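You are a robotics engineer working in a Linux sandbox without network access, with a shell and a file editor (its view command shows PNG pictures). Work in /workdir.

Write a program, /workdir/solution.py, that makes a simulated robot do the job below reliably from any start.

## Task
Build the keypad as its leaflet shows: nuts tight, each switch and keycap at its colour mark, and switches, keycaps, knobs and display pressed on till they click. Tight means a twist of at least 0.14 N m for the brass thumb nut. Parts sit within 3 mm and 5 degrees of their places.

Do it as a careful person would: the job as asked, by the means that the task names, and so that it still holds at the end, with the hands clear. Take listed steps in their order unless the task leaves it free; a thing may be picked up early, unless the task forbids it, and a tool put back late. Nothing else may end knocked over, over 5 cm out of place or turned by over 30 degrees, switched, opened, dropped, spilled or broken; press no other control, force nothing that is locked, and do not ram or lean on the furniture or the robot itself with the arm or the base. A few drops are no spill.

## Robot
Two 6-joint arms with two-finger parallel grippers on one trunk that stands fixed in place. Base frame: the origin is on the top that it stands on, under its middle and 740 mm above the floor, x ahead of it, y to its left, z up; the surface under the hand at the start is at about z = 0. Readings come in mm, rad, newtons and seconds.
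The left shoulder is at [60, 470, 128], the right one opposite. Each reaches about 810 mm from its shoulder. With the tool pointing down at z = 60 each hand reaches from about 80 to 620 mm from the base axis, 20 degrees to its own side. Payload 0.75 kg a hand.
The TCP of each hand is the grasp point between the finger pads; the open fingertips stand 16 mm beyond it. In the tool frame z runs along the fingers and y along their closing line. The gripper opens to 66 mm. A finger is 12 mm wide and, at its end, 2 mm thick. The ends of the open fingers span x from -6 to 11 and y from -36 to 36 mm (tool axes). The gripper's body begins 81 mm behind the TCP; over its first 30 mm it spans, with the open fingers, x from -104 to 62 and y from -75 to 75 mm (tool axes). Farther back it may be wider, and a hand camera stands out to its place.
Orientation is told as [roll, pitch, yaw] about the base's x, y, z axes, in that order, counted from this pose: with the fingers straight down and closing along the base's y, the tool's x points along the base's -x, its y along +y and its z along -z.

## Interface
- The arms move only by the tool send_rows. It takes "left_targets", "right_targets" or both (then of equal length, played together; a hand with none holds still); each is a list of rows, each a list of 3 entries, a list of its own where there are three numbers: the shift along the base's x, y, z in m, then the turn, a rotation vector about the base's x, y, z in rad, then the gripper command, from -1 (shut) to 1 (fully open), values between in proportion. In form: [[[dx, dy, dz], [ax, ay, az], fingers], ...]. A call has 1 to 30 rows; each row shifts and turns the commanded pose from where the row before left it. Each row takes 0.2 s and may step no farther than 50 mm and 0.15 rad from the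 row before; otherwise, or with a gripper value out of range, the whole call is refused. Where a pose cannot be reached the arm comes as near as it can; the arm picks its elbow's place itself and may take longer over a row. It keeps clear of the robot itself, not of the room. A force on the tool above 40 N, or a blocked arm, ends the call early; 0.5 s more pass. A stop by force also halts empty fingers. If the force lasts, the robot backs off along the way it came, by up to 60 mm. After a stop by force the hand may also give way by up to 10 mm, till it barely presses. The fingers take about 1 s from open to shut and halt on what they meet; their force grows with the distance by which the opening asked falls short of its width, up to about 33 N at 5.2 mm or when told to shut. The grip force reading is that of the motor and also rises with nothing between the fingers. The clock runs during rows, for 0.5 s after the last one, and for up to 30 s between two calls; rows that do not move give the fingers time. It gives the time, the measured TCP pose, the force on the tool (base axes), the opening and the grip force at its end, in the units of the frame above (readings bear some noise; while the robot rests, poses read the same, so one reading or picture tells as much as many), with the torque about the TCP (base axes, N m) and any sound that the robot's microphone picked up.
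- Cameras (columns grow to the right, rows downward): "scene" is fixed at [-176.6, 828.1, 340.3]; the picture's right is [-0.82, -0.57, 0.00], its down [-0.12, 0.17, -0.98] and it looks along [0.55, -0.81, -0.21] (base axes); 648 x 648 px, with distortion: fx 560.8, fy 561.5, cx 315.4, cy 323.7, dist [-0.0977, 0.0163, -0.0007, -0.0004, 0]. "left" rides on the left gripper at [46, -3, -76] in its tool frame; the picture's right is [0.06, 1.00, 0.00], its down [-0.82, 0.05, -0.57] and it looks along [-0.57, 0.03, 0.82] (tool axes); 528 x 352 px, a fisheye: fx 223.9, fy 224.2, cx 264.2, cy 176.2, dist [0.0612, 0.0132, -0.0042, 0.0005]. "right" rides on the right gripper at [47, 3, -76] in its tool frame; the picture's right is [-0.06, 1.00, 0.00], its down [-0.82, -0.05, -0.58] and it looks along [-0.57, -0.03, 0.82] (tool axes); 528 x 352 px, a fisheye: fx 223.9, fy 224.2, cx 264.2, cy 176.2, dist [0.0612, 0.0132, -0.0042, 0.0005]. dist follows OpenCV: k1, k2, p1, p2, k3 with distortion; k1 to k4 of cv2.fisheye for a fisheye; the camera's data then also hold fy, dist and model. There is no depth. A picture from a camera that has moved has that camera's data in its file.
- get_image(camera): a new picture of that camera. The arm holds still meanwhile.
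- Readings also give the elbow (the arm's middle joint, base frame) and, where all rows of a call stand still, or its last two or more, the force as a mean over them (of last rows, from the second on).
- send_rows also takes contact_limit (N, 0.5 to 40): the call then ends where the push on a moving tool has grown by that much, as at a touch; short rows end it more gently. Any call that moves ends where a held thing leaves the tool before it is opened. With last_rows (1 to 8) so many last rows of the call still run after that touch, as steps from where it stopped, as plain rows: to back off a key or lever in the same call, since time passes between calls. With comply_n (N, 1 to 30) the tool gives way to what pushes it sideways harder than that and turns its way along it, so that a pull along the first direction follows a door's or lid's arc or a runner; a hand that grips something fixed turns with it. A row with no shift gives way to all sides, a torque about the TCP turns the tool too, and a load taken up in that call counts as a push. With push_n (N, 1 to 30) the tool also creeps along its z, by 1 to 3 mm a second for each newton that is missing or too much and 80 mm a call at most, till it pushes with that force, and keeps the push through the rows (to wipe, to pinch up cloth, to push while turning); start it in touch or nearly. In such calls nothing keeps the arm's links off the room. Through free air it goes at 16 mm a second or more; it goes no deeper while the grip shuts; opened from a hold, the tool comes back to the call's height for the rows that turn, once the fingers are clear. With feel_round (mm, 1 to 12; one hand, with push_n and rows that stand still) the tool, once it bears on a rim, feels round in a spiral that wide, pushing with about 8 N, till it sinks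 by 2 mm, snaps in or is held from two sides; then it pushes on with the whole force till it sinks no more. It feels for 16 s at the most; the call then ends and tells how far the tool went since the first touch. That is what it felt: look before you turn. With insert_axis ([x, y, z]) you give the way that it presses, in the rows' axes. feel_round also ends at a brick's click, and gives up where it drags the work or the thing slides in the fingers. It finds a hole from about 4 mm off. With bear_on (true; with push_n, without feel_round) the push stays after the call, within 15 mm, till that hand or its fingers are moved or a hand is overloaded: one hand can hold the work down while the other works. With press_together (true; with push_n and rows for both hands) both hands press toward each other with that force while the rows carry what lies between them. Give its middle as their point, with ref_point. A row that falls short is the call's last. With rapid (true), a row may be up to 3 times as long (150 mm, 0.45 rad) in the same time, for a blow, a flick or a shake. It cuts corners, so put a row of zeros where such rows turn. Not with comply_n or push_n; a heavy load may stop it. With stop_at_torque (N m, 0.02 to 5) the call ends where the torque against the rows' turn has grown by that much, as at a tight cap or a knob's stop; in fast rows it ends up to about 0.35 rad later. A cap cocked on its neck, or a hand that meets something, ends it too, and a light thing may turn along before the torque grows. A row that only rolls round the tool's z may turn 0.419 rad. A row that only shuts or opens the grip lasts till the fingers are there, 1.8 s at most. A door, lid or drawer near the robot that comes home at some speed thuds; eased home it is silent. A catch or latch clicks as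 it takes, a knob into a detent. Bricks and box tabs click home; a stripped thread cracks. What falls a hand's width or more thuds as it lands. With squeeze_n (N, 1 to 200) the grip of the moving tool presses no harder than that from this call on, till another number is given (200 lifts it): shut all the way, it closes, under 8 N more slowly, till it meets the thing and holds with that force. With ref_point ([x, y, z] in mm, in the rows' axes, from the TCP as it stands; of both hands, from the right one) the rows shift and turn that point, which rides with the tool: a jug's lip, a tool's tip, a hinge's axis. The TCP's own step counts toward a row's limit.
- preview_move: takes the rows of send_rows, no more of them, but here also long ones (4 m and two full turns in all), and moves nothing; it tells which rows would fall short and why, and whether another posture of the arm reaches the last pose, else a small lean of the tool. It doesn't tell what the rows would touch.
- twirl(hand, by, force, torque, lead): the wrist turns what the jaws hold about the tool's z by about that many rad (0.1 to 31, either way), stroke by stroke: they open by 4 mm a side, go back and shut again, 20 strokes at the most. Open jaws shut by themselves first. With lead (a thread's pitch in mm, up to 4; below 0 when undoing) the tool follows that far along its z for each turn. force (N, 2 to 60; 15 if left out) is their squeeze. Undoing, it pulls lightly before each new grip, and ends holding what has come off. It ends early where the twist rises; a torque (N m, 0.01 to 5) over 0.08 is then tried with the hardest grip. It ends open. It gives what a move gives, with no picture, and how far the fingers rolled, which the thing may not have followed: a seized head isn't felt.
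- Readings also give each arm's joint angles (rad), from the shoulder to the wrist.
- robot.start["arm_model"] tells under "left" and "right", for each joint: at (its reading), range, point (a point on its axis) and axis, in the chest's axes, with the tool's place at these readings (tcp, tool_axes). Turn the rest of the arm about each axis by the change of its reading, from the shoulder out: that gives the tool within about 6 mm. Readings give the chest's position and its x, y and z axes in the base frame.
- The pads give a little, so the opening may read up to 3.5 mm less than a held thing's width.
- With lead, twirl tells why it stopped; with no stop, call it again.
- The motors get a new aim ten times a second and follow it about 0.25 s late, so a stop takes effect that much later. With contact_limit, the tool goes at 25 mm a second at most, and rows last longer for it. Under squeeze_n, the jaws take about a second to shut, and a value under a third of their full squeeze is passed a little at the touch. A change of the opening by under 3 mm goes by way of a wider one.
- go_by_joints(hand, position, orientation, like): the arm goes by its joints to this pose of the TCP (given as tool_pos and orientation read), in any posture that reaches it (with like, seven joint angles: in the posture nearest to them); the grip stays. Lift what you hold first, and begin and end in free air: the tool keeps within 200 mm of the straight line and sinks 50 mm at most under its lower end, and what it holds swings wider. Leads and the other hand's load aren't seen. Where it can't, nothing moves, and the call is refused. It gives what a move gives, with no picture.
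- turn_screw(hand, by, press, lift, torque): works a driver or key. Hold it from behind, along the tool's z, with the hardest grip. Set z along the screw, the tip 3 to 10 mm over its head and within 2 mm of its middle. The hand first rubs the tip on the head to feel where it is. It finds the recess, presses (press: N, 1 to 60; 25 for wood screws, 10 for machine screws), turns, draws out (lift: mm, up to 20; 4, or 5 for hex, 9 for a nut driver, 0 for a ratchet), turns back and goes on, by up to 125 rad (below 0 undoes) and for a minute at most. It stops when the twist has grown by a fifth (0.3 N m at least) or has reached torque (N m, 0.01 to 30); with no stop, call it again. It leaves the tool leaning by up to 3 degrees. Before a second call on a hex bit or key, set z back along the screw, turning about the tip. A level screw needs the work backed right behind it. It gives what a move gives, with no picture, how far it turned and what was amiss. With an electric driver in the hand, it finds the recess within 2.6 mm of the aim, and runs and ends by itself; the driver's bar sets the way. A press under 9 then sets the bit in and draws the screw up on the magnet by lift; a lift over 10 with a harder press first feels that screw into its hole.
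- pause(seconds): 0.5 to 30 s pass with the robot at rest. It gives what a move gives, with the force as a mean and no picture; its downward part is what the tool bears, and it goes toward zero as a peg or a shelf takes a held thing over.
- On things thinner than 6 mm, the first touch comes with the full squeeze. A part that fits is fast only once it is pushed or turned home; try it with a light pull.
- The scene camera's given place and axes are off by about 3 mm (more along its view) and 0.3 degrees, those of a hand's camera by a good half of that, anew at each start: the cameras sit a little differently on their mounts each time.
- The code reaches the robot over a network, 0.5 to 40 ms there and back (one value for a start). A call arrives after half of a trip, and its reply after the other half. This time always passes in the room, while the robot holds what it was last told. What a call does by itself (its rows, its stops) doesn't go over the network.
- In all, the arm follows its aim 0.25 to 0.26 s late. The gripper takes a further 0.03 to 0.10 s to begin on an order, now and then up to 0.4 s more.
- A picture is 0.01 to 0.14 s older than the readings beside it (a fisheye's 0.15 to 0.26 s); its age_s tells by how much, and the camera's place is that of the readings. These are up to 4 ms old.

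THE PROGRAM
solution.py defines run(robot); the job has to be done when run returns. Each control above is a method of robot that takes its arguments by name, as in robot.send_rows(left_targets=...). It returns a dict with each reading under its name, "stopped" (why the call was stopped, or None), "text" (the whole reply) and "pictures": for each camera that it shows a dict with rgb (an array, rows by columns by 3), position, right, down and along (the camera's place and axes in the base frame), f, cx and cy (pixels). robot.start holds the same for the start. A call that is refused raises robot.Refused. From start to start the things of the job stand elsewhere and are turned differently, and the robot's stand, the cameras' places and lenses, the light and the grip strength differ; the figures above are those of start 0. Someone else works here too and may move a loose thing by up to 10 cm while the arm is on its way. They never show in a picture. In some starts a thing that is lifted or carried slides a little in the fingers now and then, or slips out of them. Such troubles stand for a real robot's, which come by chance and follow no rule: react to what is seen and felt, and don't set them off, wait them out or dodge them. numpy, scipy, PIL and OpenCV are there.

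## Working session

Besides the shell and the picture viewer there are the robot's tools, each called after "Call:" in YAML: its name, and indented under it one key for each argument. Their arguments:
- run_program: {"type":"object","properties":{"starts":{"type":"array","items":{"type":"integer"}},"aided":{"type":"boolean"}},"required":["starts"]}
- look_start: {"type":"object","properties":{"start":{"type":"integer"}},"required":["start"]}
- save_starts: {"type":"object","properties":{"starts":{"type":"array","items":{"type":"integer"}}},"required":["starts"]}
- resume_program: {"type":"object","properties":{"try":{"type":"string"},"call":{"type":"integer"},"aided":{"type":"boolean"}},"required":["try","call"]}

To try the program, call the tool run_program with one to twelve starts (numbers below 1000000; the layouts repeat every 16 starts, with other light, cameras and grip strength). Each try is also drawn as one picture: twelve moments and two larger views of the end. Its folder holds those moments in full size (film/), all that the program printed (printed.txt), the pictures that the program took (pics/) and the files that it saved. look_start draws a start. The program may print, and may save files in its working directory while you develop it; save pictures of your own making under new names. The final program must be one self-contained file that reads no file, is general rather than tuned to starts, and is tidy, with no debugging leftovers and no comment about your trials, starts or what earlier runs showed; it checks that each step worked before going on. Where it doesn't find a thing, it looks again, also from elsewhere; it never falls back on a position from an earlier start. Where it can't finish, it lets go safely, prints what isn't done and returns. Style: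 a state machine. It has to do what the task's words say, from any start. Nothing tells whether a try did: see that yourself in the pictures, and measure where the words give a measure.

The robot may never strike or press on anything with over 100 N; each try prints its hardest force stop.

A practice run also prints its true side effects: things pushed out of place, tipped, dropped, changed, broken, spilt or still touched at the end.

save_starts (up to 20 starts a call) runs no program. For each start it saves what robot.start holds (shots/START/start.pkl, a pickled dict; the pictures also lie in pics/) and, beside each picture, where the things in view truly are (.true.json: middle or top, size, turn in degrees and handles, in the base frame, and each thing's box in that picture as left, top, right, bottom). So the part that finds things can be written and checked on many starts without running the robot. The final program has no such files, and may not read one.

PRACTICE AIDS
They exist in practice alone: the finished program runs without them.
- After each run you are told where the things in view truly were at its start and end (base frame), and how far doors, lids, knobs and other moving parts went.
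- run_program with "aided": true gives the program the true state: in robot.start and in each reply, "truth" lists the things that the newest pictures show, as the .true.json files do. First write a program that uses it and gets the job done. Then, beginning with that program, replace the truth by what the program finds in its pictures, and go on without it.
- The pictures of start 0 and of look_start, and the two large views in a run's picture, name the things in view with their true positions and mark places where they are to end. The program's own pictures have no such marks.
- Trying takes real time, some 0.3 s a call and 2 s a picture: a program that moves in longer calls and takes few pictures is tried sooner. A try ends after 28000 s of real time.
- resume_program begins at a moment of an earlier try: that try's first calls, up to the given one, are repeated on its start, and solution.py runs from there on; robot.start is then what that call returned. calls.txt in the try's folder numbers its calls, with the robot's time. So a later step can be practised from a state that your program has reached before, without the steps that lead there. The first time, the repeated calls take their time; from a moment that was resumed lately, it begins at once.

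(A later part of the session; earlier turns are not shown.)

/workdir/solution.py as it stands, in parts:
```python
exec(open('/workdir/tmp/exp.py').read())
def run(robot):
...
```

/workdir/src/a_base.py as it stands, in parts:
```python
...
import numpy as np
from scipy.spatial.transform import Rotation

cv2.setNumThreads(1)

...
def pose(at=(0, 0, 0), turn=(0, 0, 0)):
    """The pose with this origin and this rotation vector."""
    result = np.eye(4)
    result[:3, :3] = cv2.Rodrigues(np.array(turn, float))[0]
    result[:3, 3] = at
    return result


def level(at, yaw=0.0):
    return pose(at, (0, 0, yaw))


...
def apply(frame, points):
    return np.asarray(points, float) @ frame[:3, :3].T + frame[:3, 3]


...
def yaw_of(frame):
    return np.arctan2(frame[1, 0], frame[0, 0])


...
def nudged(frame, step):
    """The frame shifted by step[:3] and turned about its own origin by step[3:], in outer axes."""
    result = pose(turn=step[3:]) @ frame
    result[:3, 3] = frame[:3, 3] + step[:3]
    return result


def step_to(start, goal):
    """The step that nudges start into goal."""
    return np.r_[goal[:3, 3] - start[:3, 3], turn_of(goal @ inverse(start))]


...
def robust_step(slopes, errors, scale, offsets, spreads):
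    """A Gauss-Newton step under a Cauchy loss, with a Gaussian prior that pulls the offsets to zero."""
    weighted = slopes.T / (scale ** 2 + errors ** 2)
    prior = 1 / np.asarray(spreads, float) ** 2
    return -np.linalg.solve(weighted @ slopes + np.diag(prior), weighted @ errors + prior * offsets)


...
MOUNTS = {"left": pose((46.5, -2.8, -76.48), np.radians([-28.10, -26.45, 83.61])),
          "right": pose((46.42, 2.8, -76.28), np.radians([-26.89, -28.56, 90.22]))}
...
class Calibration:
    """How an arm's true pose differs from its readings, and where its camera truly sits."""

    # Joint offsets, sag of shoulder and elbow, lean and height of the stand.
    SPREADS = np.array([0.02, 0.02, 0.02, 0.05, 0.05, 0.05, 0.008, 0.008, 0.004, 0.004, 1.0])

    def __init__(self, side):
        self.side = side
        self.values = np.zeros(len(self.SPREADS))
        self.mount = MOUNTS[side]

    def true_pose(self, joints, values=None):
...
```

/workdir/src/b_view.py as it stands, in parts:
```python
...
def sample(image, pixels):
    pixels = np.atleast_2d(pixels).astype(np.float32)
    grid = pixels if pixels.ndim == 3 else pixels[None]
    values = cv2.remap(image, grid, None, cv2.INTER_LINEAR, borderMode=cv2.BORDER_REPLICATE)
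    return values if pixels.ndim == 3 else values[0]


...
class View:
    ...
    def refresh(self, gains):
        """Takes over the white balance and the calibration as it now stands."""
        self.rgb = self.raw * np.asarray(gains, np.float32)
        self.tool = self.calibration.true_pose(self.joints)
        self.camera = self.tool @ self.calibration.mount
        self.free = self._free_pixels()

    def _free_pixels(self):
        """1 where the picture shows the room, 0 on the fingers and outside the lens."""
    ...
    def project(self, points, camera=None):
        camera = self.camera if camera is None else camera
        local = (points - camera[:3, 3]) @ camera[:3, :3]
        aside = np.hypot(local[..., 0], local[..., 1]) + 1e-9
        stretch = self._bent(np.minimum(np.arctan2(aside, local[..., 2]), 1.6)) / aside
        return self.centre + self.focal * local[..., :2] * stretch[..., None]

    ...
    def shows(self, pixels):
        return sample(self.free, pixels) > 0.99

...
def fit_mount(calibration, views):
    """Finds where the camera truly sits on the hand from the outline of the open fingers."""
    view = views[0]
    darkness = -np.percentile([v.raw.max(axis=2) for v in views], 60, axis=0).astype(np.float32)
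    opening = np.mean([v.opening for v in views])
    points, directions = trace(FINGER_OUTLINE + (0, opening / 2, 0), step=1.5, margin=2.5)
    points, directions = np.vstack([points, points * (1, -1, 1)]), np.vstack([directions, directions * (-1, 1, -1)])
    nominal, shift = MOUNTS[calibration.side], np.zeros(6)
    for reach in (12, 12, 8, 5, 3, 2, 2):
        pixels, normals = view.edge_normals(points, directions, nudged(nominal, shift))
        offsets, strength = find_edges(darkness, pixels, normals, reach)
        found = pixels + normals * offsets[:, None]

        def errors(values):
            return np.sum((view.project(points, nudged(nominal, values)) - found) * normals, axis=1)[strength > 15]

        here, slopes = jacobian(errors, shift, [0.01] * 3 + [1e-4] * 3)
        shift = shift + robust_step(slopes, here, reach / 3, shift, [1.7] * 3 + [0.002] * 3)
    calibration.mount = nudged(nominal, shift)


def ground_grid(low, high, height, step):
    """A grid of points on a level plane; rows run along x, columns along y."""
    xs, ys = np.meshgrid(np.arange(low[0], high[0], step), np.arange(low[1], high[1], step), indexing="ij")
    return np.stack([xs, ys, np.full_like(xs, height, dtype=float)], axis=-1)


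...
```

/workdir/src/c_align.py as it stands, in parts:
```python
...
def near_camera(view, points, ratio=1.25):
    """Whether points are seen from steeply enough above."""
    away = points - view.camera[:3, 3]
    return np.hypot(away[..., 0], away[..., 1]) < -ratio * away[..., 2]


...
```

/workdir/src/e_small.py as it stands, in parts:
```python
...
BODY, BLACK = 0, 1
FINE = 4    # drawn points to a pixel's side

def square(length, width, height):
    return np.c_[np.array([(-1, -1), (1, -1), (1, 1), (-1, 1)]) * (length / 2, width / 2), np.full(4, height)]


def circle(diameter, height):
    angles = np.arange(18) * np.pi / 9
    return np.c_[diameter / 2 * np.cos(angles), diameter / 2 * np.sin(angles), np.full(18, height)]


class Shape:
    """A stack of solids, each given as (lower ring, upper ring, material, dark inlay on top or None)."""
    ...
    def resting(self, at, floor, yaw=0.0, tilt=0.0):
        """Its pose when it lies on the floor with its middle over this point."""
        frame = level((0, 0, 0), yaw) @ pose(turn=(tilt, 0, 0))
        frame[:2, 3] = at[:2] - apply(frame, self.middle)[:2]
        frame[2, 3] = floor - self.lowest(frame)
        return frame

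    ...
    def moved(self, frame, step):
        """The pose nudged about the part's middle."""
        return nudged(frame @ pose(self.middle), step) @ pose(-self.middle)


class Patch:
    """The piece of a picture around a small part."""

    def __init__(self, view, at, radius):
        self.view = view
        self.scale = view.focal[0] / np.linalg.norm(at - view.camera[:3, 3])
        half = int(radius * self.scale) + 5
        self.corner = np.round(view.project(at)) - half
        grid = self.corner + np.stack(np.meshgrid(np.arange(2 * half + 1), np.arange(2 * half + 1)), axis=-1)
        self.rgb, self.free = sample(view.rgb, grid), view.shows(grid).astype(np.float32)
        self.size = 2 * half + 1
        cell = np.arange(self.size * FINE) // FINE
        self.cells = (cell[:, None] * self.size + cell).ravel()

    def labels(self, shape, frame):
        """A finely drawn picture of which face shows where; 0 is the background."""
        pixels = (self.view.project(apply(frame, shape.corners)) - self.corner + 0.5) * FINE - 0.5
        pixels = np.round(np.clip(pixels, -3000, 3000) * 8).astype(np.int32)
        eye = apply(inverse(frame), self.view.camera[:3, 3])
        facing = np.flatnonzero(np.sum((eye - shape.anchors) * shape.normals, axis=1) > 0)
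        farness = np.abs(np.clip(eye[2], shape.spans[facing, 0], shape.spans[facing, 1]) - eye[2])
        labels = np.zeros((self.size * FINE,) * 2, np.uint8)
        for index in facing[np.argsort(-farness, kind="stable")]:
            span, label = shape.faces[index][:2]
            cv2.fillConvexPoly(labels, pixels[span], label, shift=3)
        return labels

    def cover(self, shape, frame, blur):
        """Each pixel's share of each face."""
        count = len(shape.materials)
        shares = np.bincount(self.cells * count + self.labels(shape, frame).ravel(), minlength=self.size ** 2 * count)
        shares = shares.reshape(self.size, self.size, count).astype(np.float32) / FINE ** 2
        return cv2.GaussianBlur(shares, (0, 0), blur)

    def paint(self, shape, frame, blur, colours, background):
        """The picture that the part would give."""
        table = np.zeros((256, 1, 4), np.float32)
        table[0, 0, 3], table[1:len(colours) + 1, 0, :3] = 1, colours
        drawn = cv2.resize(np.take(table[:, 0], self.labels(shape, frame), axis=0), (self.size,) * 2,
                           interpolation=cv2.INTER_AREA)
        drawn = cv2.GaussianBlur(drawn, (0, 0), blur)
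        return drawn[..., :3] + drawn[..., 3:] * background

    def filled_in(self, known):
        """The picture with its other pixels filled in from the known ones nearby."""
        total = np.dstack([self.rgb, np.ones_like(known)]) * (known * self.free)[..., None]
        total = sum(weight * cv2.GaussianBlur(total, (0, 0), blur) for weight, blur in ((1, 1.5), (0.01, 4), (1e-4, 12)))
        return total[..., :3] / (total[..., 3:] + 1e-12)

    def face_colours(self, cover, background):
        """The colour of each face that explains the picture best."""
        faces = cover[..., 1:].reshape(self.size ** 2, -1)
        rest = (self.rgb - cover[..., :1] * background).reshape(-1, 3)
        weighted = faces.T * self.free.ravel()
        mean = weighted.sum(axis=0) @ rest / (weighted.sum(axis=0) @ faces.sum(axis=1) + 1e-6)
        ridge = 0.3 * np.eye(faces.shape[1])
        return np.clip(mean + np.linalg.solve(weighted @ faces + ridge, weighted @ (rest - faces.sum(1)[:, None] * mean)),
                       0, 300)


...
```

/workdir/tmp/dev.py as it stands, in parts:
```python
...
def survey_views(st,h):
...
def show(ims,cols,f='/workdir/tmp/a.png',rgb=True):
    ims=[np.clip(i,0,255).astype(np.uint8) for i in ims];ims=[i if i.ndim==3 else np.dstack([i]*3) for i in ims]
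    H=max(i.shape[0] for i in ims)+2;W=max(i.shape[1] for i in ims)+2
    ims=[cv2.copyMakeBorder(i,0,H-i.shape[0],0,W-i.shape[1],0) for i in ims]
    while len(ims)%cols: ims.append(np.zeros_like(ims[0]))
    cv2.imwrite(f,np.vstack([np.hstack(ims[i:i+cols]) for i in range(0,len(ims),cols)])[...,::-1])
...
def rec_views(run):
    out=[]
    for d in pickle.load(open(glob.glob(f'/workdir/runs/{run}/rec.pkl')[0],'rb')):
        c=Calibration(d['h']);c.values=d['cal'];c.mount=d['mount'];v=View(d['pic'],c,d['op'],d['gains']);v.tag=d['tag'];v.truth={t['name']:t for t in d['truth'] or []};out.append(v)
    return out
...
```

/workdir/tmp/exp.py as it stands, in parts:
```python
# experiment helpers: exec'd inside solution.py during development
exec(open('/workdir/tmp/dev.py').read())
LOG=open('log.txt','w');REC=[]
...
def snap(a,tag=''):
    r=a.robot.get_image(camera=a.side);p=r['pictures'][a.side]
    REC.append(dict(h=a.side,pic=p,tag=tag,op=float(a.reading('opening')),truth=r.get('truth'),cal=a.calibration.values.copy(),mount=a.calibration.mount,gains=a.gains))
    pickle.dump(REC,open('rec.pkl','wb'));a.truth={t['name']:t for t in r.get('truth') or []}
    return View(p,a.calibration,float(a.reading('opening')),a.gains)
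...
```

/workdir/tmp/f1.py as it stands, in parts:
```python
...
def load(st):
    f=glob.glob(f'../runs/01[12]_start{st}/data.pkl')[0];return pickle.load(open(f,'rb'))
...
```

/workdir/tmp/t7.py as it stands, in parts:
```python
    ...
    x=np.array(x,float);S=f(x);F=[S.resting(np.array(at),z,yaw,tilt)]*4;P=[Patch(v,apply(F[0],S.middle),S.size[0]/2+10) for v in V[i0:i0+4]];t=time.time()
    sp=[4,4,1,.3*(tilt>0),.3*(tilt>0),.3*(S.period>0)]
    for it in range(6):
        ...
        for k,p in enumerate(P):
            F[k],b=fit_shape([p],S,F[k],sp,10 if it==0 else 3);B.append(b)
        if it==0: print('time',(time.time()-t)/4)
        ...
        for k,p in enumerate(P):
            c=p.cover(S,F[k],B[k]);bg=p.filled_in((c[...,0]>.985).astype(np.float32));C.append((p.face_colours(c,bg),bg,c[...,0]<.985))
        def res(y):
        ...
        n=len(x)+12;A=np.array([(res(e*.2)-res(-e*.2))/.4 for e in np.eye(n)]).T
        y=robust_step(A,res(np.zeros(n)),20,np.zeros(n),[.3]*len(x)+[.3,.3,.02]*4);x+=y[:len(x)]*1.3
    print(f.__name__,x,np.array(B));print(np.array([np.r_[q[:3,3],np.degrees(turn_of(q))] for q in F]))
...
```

View /workdir/tmp/a.png

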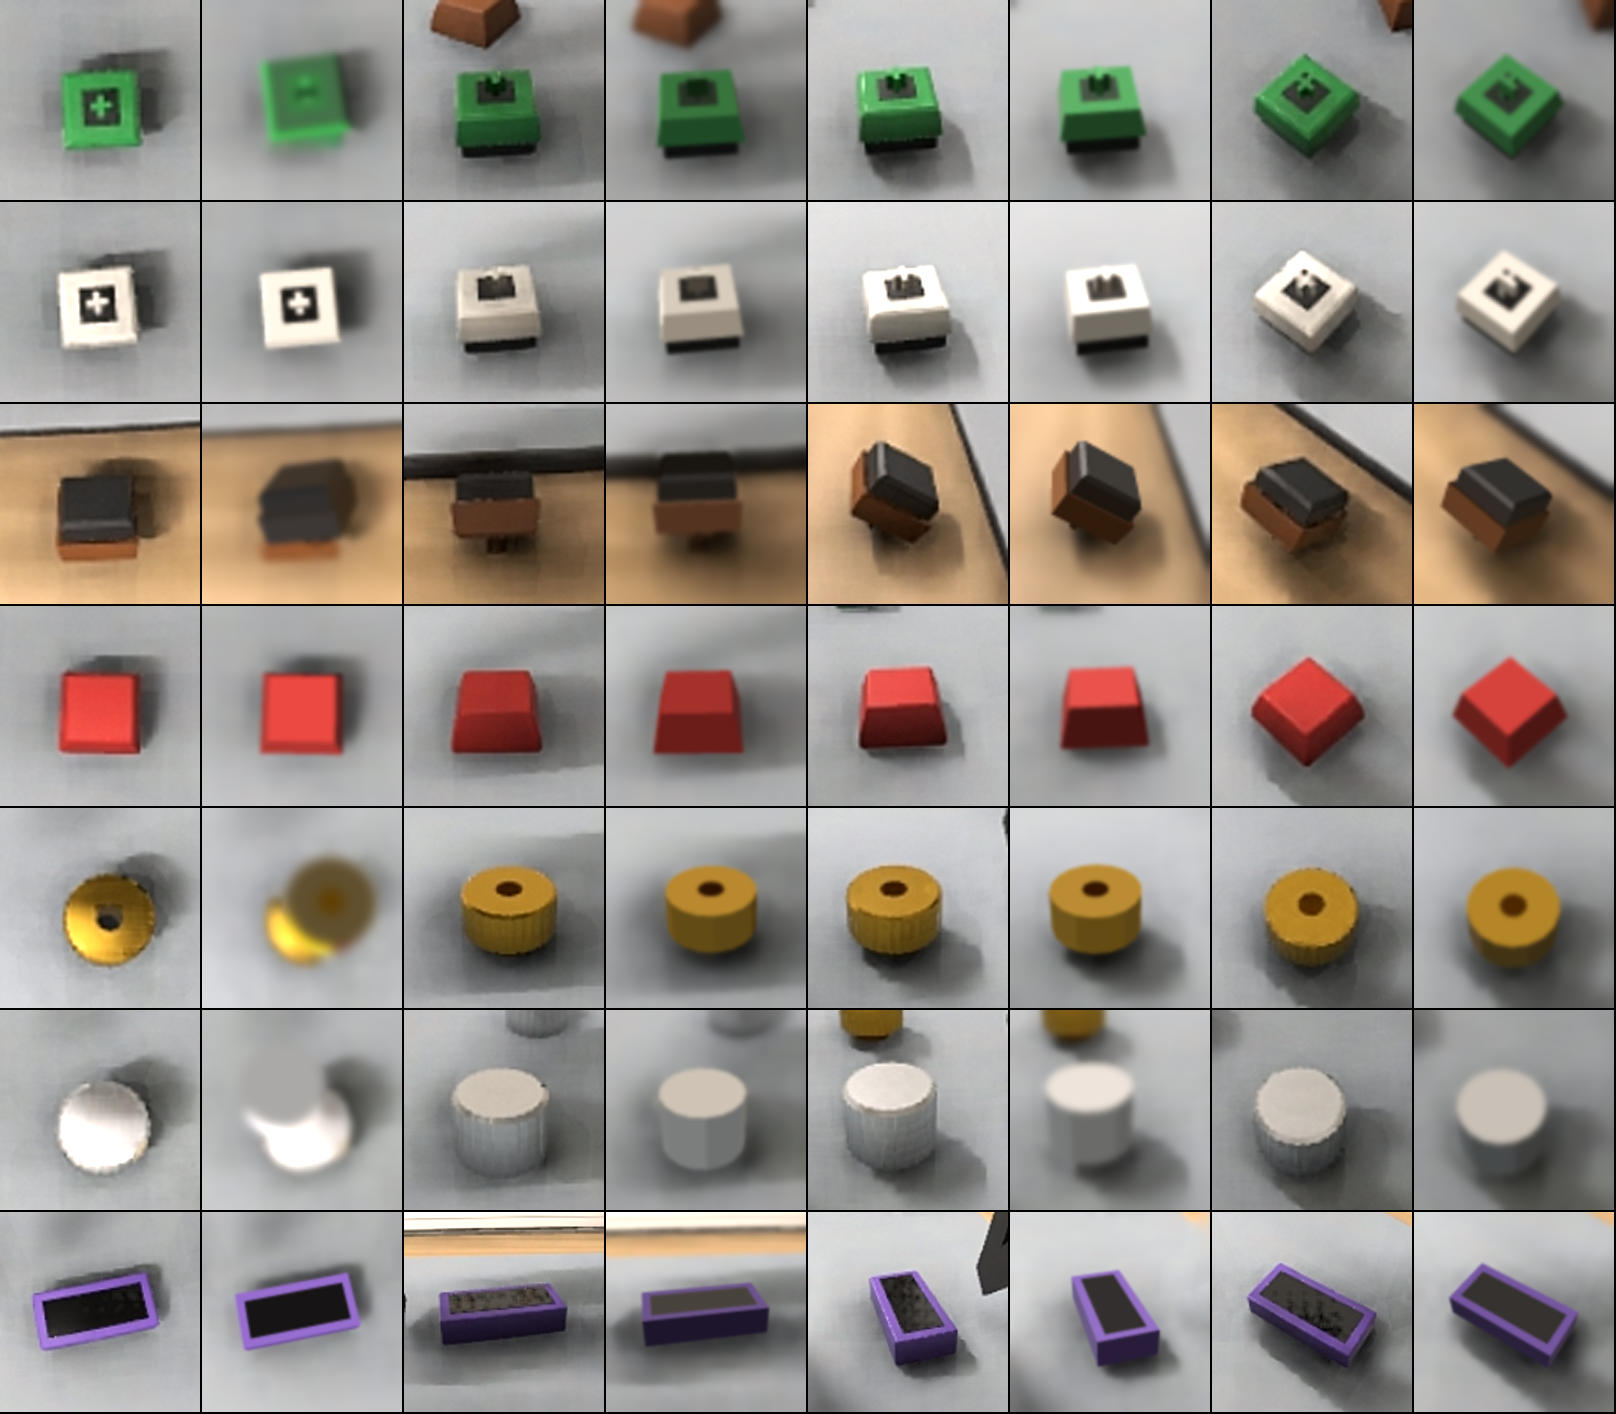

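```bash
cd /workdir; python3 - <<'EOF'
s=open('src/e_small.py').read()
i=s.index('class Patch:')
s=s[:i].replace("FINE = 4    # drawn points to a pixel's side","FINE = 3    # drawn points to a pixel's side\n# Colour differences count more than differences of brightness.\nCONTRAST = np.array([(0.35, 0.35, 0.35), (0.9, -0.9, 0), (0.5, 0.5, -1.0)], np.float32)")+'''class Patch:
    """The piece of a picture around a small part."""

    def __init__(self, view, at, radius):
        self.view = view
        self.scale = view.focal[0] / np.linalg.norm(at - view.camera[:3, 3])
        half = int(radius * self.scale) + 4
        self.corner, self.size = np.round(view.project(at)) - half, 2 * half + 1
        grid = self.corner + np.stack(np.meshgrid(np.arange(self.size), np.arange(self.size)), axis=-1)
        self.rgb, self.free = sample(view.rgb, grid), view.shows(grid).astype(np.float32)
        cell = np.arange(self.size * FINE) // FINE
        self.cells = (cell[:, None] * self.size + cell).ravel()

    def _draw(self, shape, frame, inks):
        """A finely drawn picture of the part, each face in its ink."""
        pixels = (self.view.project(apply(frame, shape.corners)) - self.corner + 0.5) * FINE - 0.5
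        pixels = np.round(np.clip(pixels, -3000, 3000) * 8).astype(np.int32)
        eye = (self.view.camera[:3, 3] - frame[:3, 3]) @ frame[:3, :3]
        facing = np.flatnonzero(np.sum((eye - shape.anchors) * shape.normals, axis=1) > 0)
        farness = np.abs(np.clip(eye[2], shape.spans[facing, 0], shape.spans[facing, 1]) - eye[2])
        canvas = np.zeros((self.size * FINE, self.size * FINE, len(inks[0])), np.uint8)
        for index in facing[np.argsort(-farness, kind="stable")]:
            span, label = shape.faces[index][:2]
            cv2.fillConvexPoly(canvas, pixels[span], inks[label - 1], shift=3)
        return canvas

    def cover(self, shape, frame):
        """Each pixel's share of the background and of each face."""
        count = len(shape.materials)
        labels = self._draw(shape, frame, [(label,) for label in range(1, count)]).ravel()
        shares = np.bincount(self.cells * count + labels, minlength=self.size ** 2 * count).astype(np.float32)
        return cv2.GaussianBlur(shares.reshape(self.size, self.size, count) / FINE ** 2, (0, 0), self.view.blur)

    def paint(self, shape, frame, colours, background):
        """The picture that the part would give."""
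        drawn = self._draw(shape, frame, np.c_[colours / 1.25, np.full(len(colours), 255)].tolist())
        drawn = cv2.resize(drawn, (self.size, self.size), interpolation=cv2.INTER_AREA).astype(np.float32)
        drawn = cv2.GaussianBlur(drawn, (0, 0), self.view.blur)
        return 1.25 * drawn[..., :3] + (1 - drawn[..., 3:] / 255) * background

    def around(self, cover, margin):
        """The pixels on the part or within margin mm of it."""
        outside = (cover[..., 0] > 0.5).astype(np.uint8)
        return cv2.distanceTransform(outside, cv2.DIST_L2, 3) < margin * self.scale + 2 * self.view.blur + 0.5

    def filled_in(self, hole):
        """The picture with the hole filled in from its surroundings."""
        total = np.dstack([self.rgb, np.ones_like(self.free)]) * (~hole * self.free)[..., None]
        near = cv2.GaussianBlur(total, (0, 0), 1.5)
        total = near + 0.02 * cv2.blur(near, (11, 11)) + 1e-4 * total.mean(axis=(0, 1))
        return total[..., :3] / (total[..., 3:] + 1e-12)

    def face_colours(self, cover, background):
        """The colour of each face that explains the picture best."""
        faces = cover[..., 1:].reshape(self.size ** 2, -1)
        rest = (self.rgb - cover[..., :1] * background).reshape(-1, 3)
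        weighted = faces.T * self.free.ravel()
        overlap, seen = weighted @ faces, weighted @ rest
        mean = seen.sum(axis=0) / (overlap.sum() + 1e-6)
        return np.clip(np.linalg.solve(overlap + 0.3 * np.eye(len(overlap)), seen + 0.3 * mean), 0, 315)


def fit_shape(patches, shape, frame, spreads, margins=(3, 3, 2, 1, 0, 0, 0), prior=None):
    """Fits a small part's pose to pictures, from coarse to fine.

    spreads tells how far the pose may be off the prior; 0 holds a value. A margin tells, for one round,
    how far the pose may still be off."""
    prior = frame if prior is None else prior
    spreads = np.array(spreads, float)
    free = np.flatnonzero(spreads)
    step = step_to(prior @ pose(shape.middle), frame @ pose(shape.middle))
    probes = np.array([1, 1, 1.5, 0.1, 0.1, 0.1]) * 0.7 / patches[0].scale
    for margin in margins:
        slopes, errors = [], []
        for patch in patches:
            cover = patch.cover(shape, shape.moved(prior, step))
            region = patch.around(cover, margin)
            background = patch.filled_in(region)
            colours = patch.face_colours(cover, background)

            def filtered(image):
                image = image @ CONTRAST.T * patch.free[..., None]
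                if margin:
                    image = cv2.GaussianBlur(image, (0, 0), 0.5 * margin * patch.scale)
                else:
                    image = image - 0.8 * cv2.blur(image, (9, 9))
                return image[region].ravel()

            def drawn(offset):
                return patch.paint(shape, shape.moved(prior, step + offset), colours, background)

            errors.append(filtered(drawn(0) - patch.rgb))
            slopes.append([filtered(drawn(probe / 2) - drawn(-probe / 2)) / probe.sum() for probe in np.diag(probes)[free]])
        change = robust_step(np.hstack(slopes).T, np.concatenate(errors), 40.0 if margin else 15.0, step[free],
                             spreads[free] / 4)
        limit = (3 + 2 * margin) * probes[free]
        step[free] += np.clip(1.3 * change, -limit, limit)
    return shape.moved(prior, step)
'''
open('src/e_small.py','w').write(s)
s=open('src/a_base.py').read()
s=s.replace("""        self.mount = MOUNTS[side]
""","""        self.mount, self.blur = MOUNTS[side], 1.0
""").replace("and where its camera truly sits.","where its camera truly sits and how it blurs.")
open('src/a_base.py','w').write(s)
s=open('src/b_view.py').read()
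s=s.replace("""        self.free = self._free_pixels()
""","""        self.blur = self.calibration.blur
        self.free = self._free_pixels()
""")
s=s.replace("""    calibration.mount = nudged(nominal, shift)
""","""    calibration.mount = nudged(nominal, shift)
    contrast = sample(darkness, found - 4 * normals) - sample(darkness, found + 4 * normals)
    sharpness = np.median((strength / np.maximum(contrast, 1))[contrast > 40])
    calibration.blur = float(np.clip(1 / ndtri(0.5 + min(sharpness, 0.95) / 2) - 0.15, 0.6, 2.5))
""").replace("Finds where the camera truly sits on the hand from the outline of the open fingers.","Finds where the camera truly sits on the hand, and its blur, from the outline of the open fingers.")
open('src/b_view.py','w').write(s)
s=open('src/a_base.py').read()
s=s.replace("import Rotation\n","import Rotation\nfrom scipy.special import ndtri\n")
open('src/a_base.py','w').write(s)
s=open('tmp/exp.py').read()
s=s.replace("gains=a.gains))","gains=a.gains,blur=a.calibration.blur))");open('tmp/exp.py','w').write(s)
s=open('tmp/dev.py').read()
s=s.replace("c.mount=d['mount'];","c.mount=d['mount'];c.blur=d.get('blur',.8);");open('tmp/dev.py','w').write(s)
s=open('tmp/t7.py').read()
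s=s.replace("F[k],b=fit_shape([p],S,F[k],sp,10 if it==0 else 3);B.append(b)","F[k]=fit_shape([p],S,F[k],sp,(3,3,2,1,0,0,0) if it==0 else (0,0),prior=level(np.r_[F[k][:2,3],z-.7],yaw_of(F[k])) if tilt==0 else None)")
s=s.replace("c=p.cover(S,F[k],B[k]);bg=p.filled_in((c[...,0]>.985).astype(np.float32));C.append((p.face_colours(c,bg),bg,c[...,0]<.985))","c=p.cover(S,F[k]);m=p.around(c,0);bg=p.filled_in(m);C.append((p.face_colours(c,bg),bg,m))").replace("B[k],","").replace("sp=[4,4,1,","sp=[4,4,1 if tilt else 0,").replace("[.3,.3,.02]*4","[.3,.3,.002]*4")
open('tmp/t7.py','w').write(s)
EOF
cd tmp; python3 t7.py; python3 -c "
from dev import *
print([[round(survey_views(st,h)[0].blur,2) for h in('left','right')] for st in range(16)])"
```

```text
time 0.0919947624206543
switch [13.73  5.07 15.76 13.83 10.94  7.06  3.74 14.93] []
[[ 248.89 -343.29    8.      0.      0.     -0.12]
 [ 249.32 -341.6     8.      0.      0.     -0.2 ]
 [ 248.87 -343.64    8.      0.      0.      0.4 ]
 [ 249.94 -342.41    8.      0.      0.     -0.07]]
time 0.08337962627410889
switch [13.84  4.97 15.47 13.95 11.14  6.93  3.92 14.82] []
[[ 217.99 -269.59    8.      0.      0.      2.38]
 [ 218.33 -268.48    8.      0.      0.      2.26]
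 [ 218.16 -270.2     8.      0.      0.      2.61]
 [ 218.45 -268.63    8.      0.      0.      2.69]]
time 0.14248836040496826
switch [13.83  5.21 15.31 15.64 10.25  7.2   5.49 15.08] []
[[ 169.59 -147.54   11.65   96.97 -102.53  -37.62]
 [ 168.13 -146.92   15.35  111.98 -123.34  -15.97]
 [ 165.73 -144.77   13.28  106.02 -107.27  -33.54]
 [ 171.5  -145.18   14.23  123.61  -94.01  -49.03]]
time 0.08282208442687988
cap [18.01 13.81  8.9 ] []
[[ 280.   -198.83    8.      0.      0.     -4.07]
 [ 281.05 -197.47    8.      0.      0.     -4.88]
 [ 279.86 -196.86    8.      0.      0.     -4.14]
 [ 280.56 -197.83    8.      0.      0.     -4.06]]
time 0.08342856168746948
nut [19.54 12.86  5.42 11.24  3.8 ] []
[[ 360.88 -164.82    8.      0.      0.      0.  ]
 [ 362.28 -163.94    8.      0.      0.      0.  ]
 [ 360.91 -164.01    8.      0.      0.      0.  ]
 [ 361.52 -164.93    8.      0.      0.      0.  ]]
time 0.06762593984603882
knob [18.61 13.82] []
[[ 362.44 -269.5     8.      0.      0.      0.  ]
 [ 363.4  -268.05    8.      0.      0.      0.  ]
 [ 361.29 -268.3     8.      0.      0.      0.  ]
 [ 361.24 -269.13    8.      0.      0.      0.  ]]
time 0.20259016752243042
disp [37.07 17.44  8.98 31.62 11.71] []
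[[417.94 -83.35   8.     0.     0.    98.07]
 [418.   -84.     8.     0.     0.    97.84]
 [417.82 -85.05   8.     0.     0.    98.2 ]
 [417.44 -84.94   8.     0.     0.    98.3 ]]
[[0.67, 0.6], [0.6, 0.6], [0.6, 0.93], [0.6, 0.6], [0.92, 0.6], [0.6, 0.6], [0.72, 0.66], [0.6, 0.6], [0.67, 0.67], [0.69, 0.8], [0.66, 0.8], [0.68, 0.75], [0.77, 0.66], [0.6, 0.65], [0.86, 0.77], [0.64, 0.81]]
```

View /workdir/tmp/a.png

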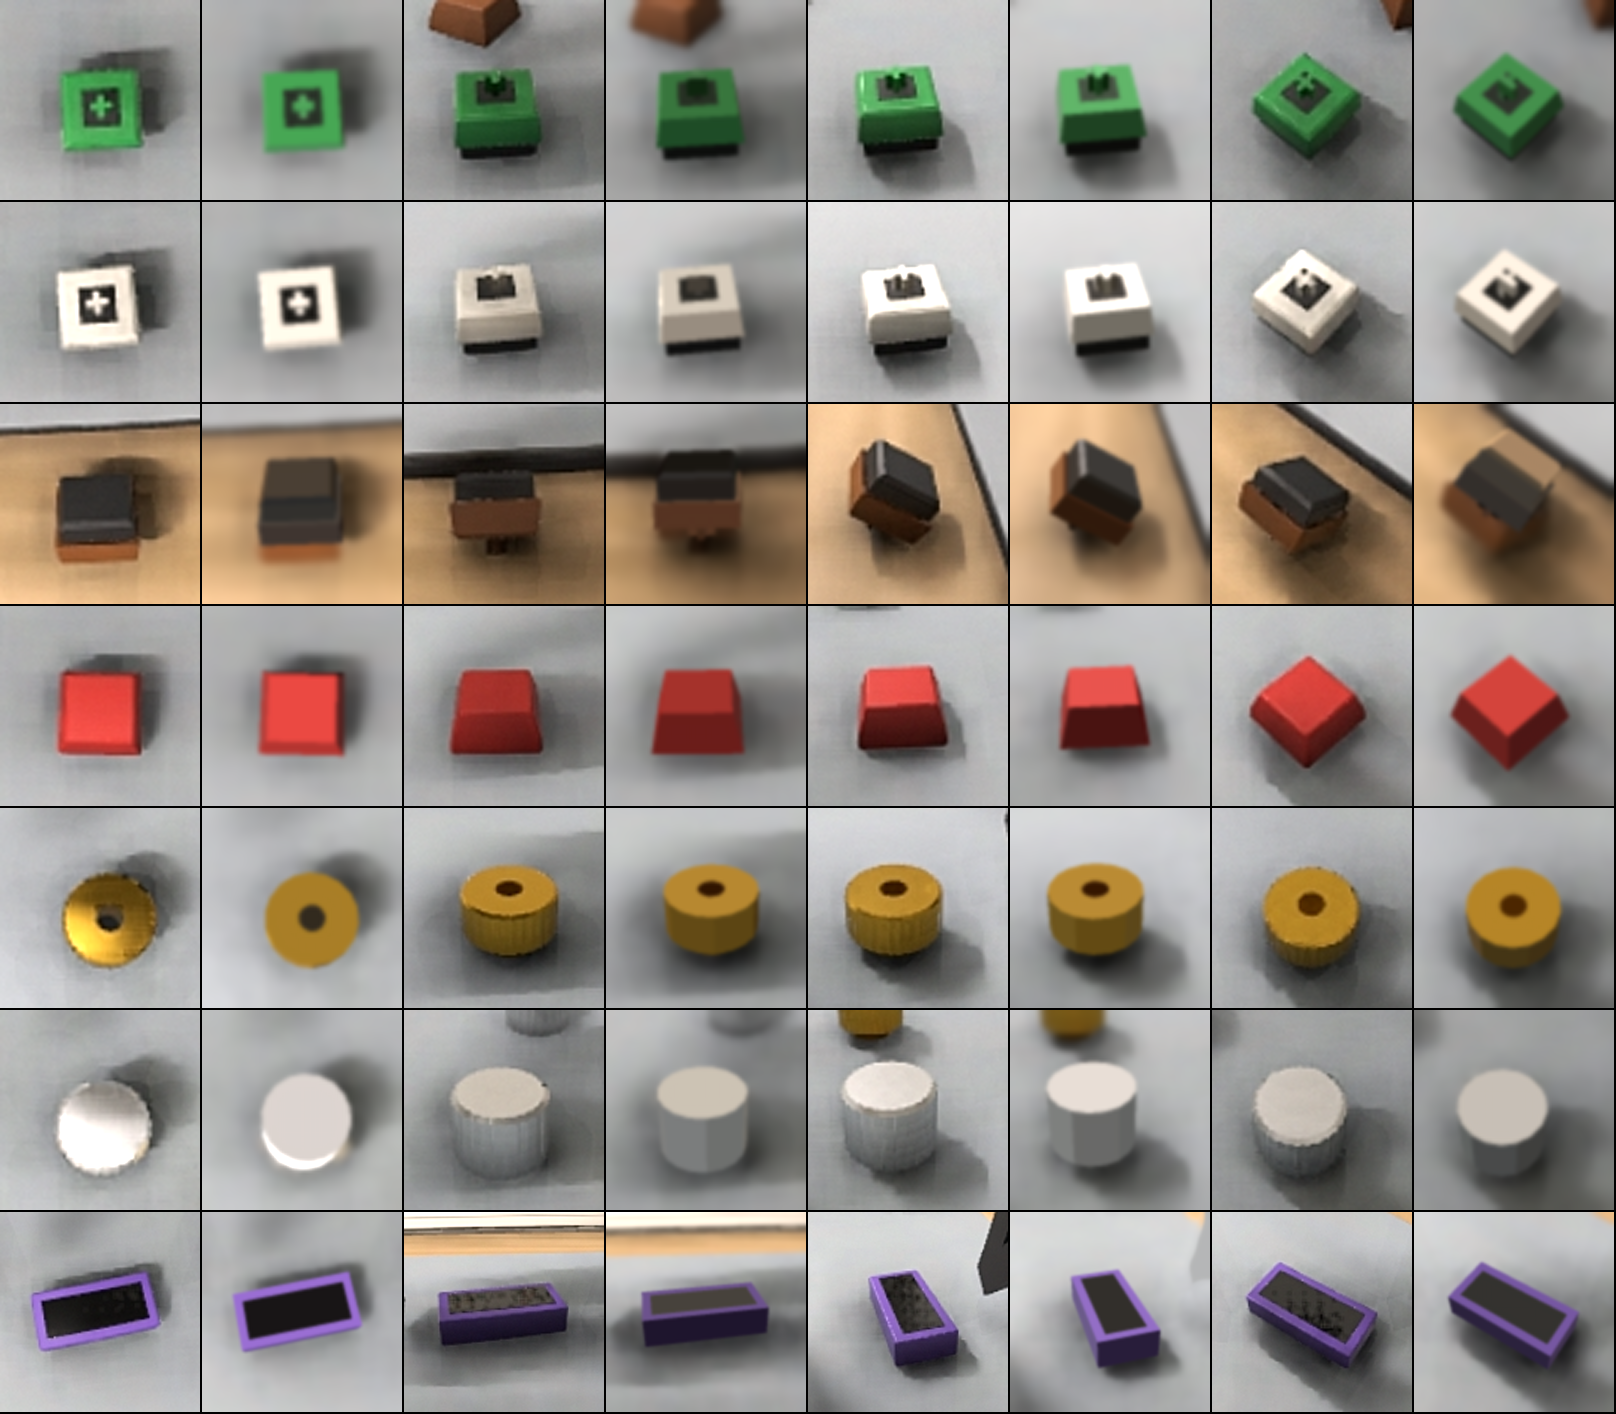

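```bash
cd /workdir; sed -i 's/ \/ 2) - 0.15, 0.6, 2.5))/ \/ 2) + 0.15, 0.7, 2.5))/' src/b_view.py; cat >> src/e_small.py <<'EOF'


# tilts at which a part can lie are in degrees
SHAPES = {
    "switch": Shape([(square(12.2, 12.2, 0), square(13.8, 13.8, 1), BLACK, None),
                     (square(13.8, 13.8, 1), square(13.8, 13.8, 5), BLACK, None),
                     (square(15.6, 15.6, 5), square(13.9, 13.9, 11), BODY, square(7, 7, 11)),
                     (square(3.9, 1.3, 11), square(3.9, 1.3, 15), BODY, None),
                     (square(1.3, 3.9, 11), square(1.3, 3.9, 15), BODY, None)], np.pi / 2, (0, 96, 140)),
    "cap": Shape([(square(18, 18, 0), square(13.9, 13.9, 9.2), BODY, None)], np.pi / 2, (0, 102, 180)),
    "nut": Shape([(circle(11, 0), circle(11, 3.6), BODY, None),
                  (circle(19.6, 3.6), circle(19.6, 13), BODY, circle(5.5, 13))], 0, (0, 90)),
    "knob": Shape([(circle(18.8, 0), circle(18.8, 14), BODY, None)], 0, (0, 90)),
    "display": Shape([(square(37.5, 17.6, 0), square(37.5, 17.6, 9), BODY, square(31.9, 11.8, 9))], np.pi, (0, 90, 180)),
}
EOF
cd tmp; cat >> dev.py <<'EOF'
def cal_views(st,h,f='cal1.pkl'):
    c,V,g,T=survey_views(st,h);c.values=pickle.load(open('/workdir/tmp/'+f,'rb'))[st,h];V=[v for v in V if v.opening>60]
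    for v in V:v.refresh(g)
    return c,V,g,T
EOF
cat > t8.py <<'EOF'
from dev import *
import collections
P=collections.defaultdict(list);ims=[]
for st in range(16):
    c,V,g,T=cal_views(st,'right')
    for n,t in T.items():
        k='switch' if 'key switch' in n else 'cap' if 'keycap' in n else 'nut' if 'nut' in n else None
        if k is None or t['tilt']>0: continue
        S=SHAPES[k];f=S.resting(np.array(t['centre']),t['foot_top_z'][0],np.radians(t['yaw']));m=apply(f,S.middle)
        W=[v for v in V if near_camera(v,m,1) and v.shows(v.project(m+np.array([(14,0,0),(-14,0,0),(0,14,0),(0,-14,0)]))).all()]
        for v in sorted(W,key=lambda v:np.linalg.norm(v.camera[:3,3]-m))[:2]:
            p=Patch(v,m,22);F=fit_shape([p],S,f,[6,6,0,0,0,0],(5,5,3,2,1,0));cv=p.cover(S,F);col=p.face_colours(cv,p.filled_in(p.around(cv,0)));a=cv.sum((0,1))[1:]
            b=np.argmax(a*(S.materials[1:]==BODY));P[n.split()[0]].append(col[b])
            if k=='switch': P['black'].append(col[np.argmax(a*(S.materials[1:]==BLACK))])
for k,v in P.items():
    v=np.array(v);h=cv2.cvtColor(v[None].astype(np.float32),cv2.COLOR_RGB2HSV)[0];h[:,0]=(h[:,0]+60)%360-60;print(k,len(v),np.median(v,0).round(),'hue',np.percentile(h[:,0],[3,50,97]),'sat',np.percentile(h[:,1],[3,50,97]),'val',np.percentile(h[:,2],[3,50,97]))
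def strange(v):
    k=int(55*v.focal[0]/v.camera[2,3])|1
    t=np.dstack([v.rgb,np.ones_like(v.free)])*v.free[...,None];t=cv2.blur(t,(41,41));fill=t[...,:3]/(t[...,3:]+1e-6)
    B=cv2.medianBlur(np.clip(np.where(v.free[...,None]>0,v.rgb,fill)*.8,0,255).astype(np.uint8),k)/np.float32(.8)
    kk=np.clip((v.rgb*B).sum(2)/((B*B).sum(2)+1),.8,1)[...,None]
    e=((v.rgb-kk*B)@CONTRAST.T);return np.log1p((e*e).sum(2)/15**2).astype(np.float32)
for st in (0,2,3,6,8,11,13,14):
    c,V,g,T=cal_views(st,'right');G=ground_grid((0,-570),(520,60),13,1.5);S=0;N=0
    for v in V:
        uv=v.project(G);ok=v.shows(uv)&near_camera(v,G);S=S+ok*sample(strange(v),uv);N=N+ok
    ims.append(label(np.dstack([S/np.maximum(N,1)*70]*3)+(N==0)[...,None]*[0,0,90],st))
show(ims,4)
EOF
python3 t8.py
```

```text
brass 62 [140. 105.  34.] hue [ 38.67  39.78 144.26] sat [0.01 0.75 0.78] val [ 99.7  139.64 228.56]
red 62 [172.  62.  56.] hue [ 0.48  2.76 66.93] sat [0.01 0.68 0.74] val [109.2  172.42 203.69]
black 170 [59. 52. 47.] hue [  2.13  38.48 229.07] sat [0.01 0.36 0.85] val [ 29.18  65.88 211.69]
blue 59 [ 61.  91. 154.] hue [216.74 220.95 223.67] sat [0.07 0.61 0.69] val [105.63 154.46 185.78]
white 59 [188. 176. 166.] hue [29.01 33.27 66.85] sat [0.03 0.1  0.23] val [108.84 187.6  234.63]
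green 40 [ 64. 124.  70.] hue [122.12 127.35 134.96] sat [0.06 0.51 0.57] val [ 99.81 123.67 166.23]
yellow 29 [183. 146.  60.] hue [39.16 43.23 70.27] sat [0.01 0.7  0.82] val [126.96 183.23 213.36]
brown 56 [115.  71.  50.] hue [ 19.66  21.27 168.36] sat [0.01 0.55 0.64] val [ 79.4  114.97 143.51]
```

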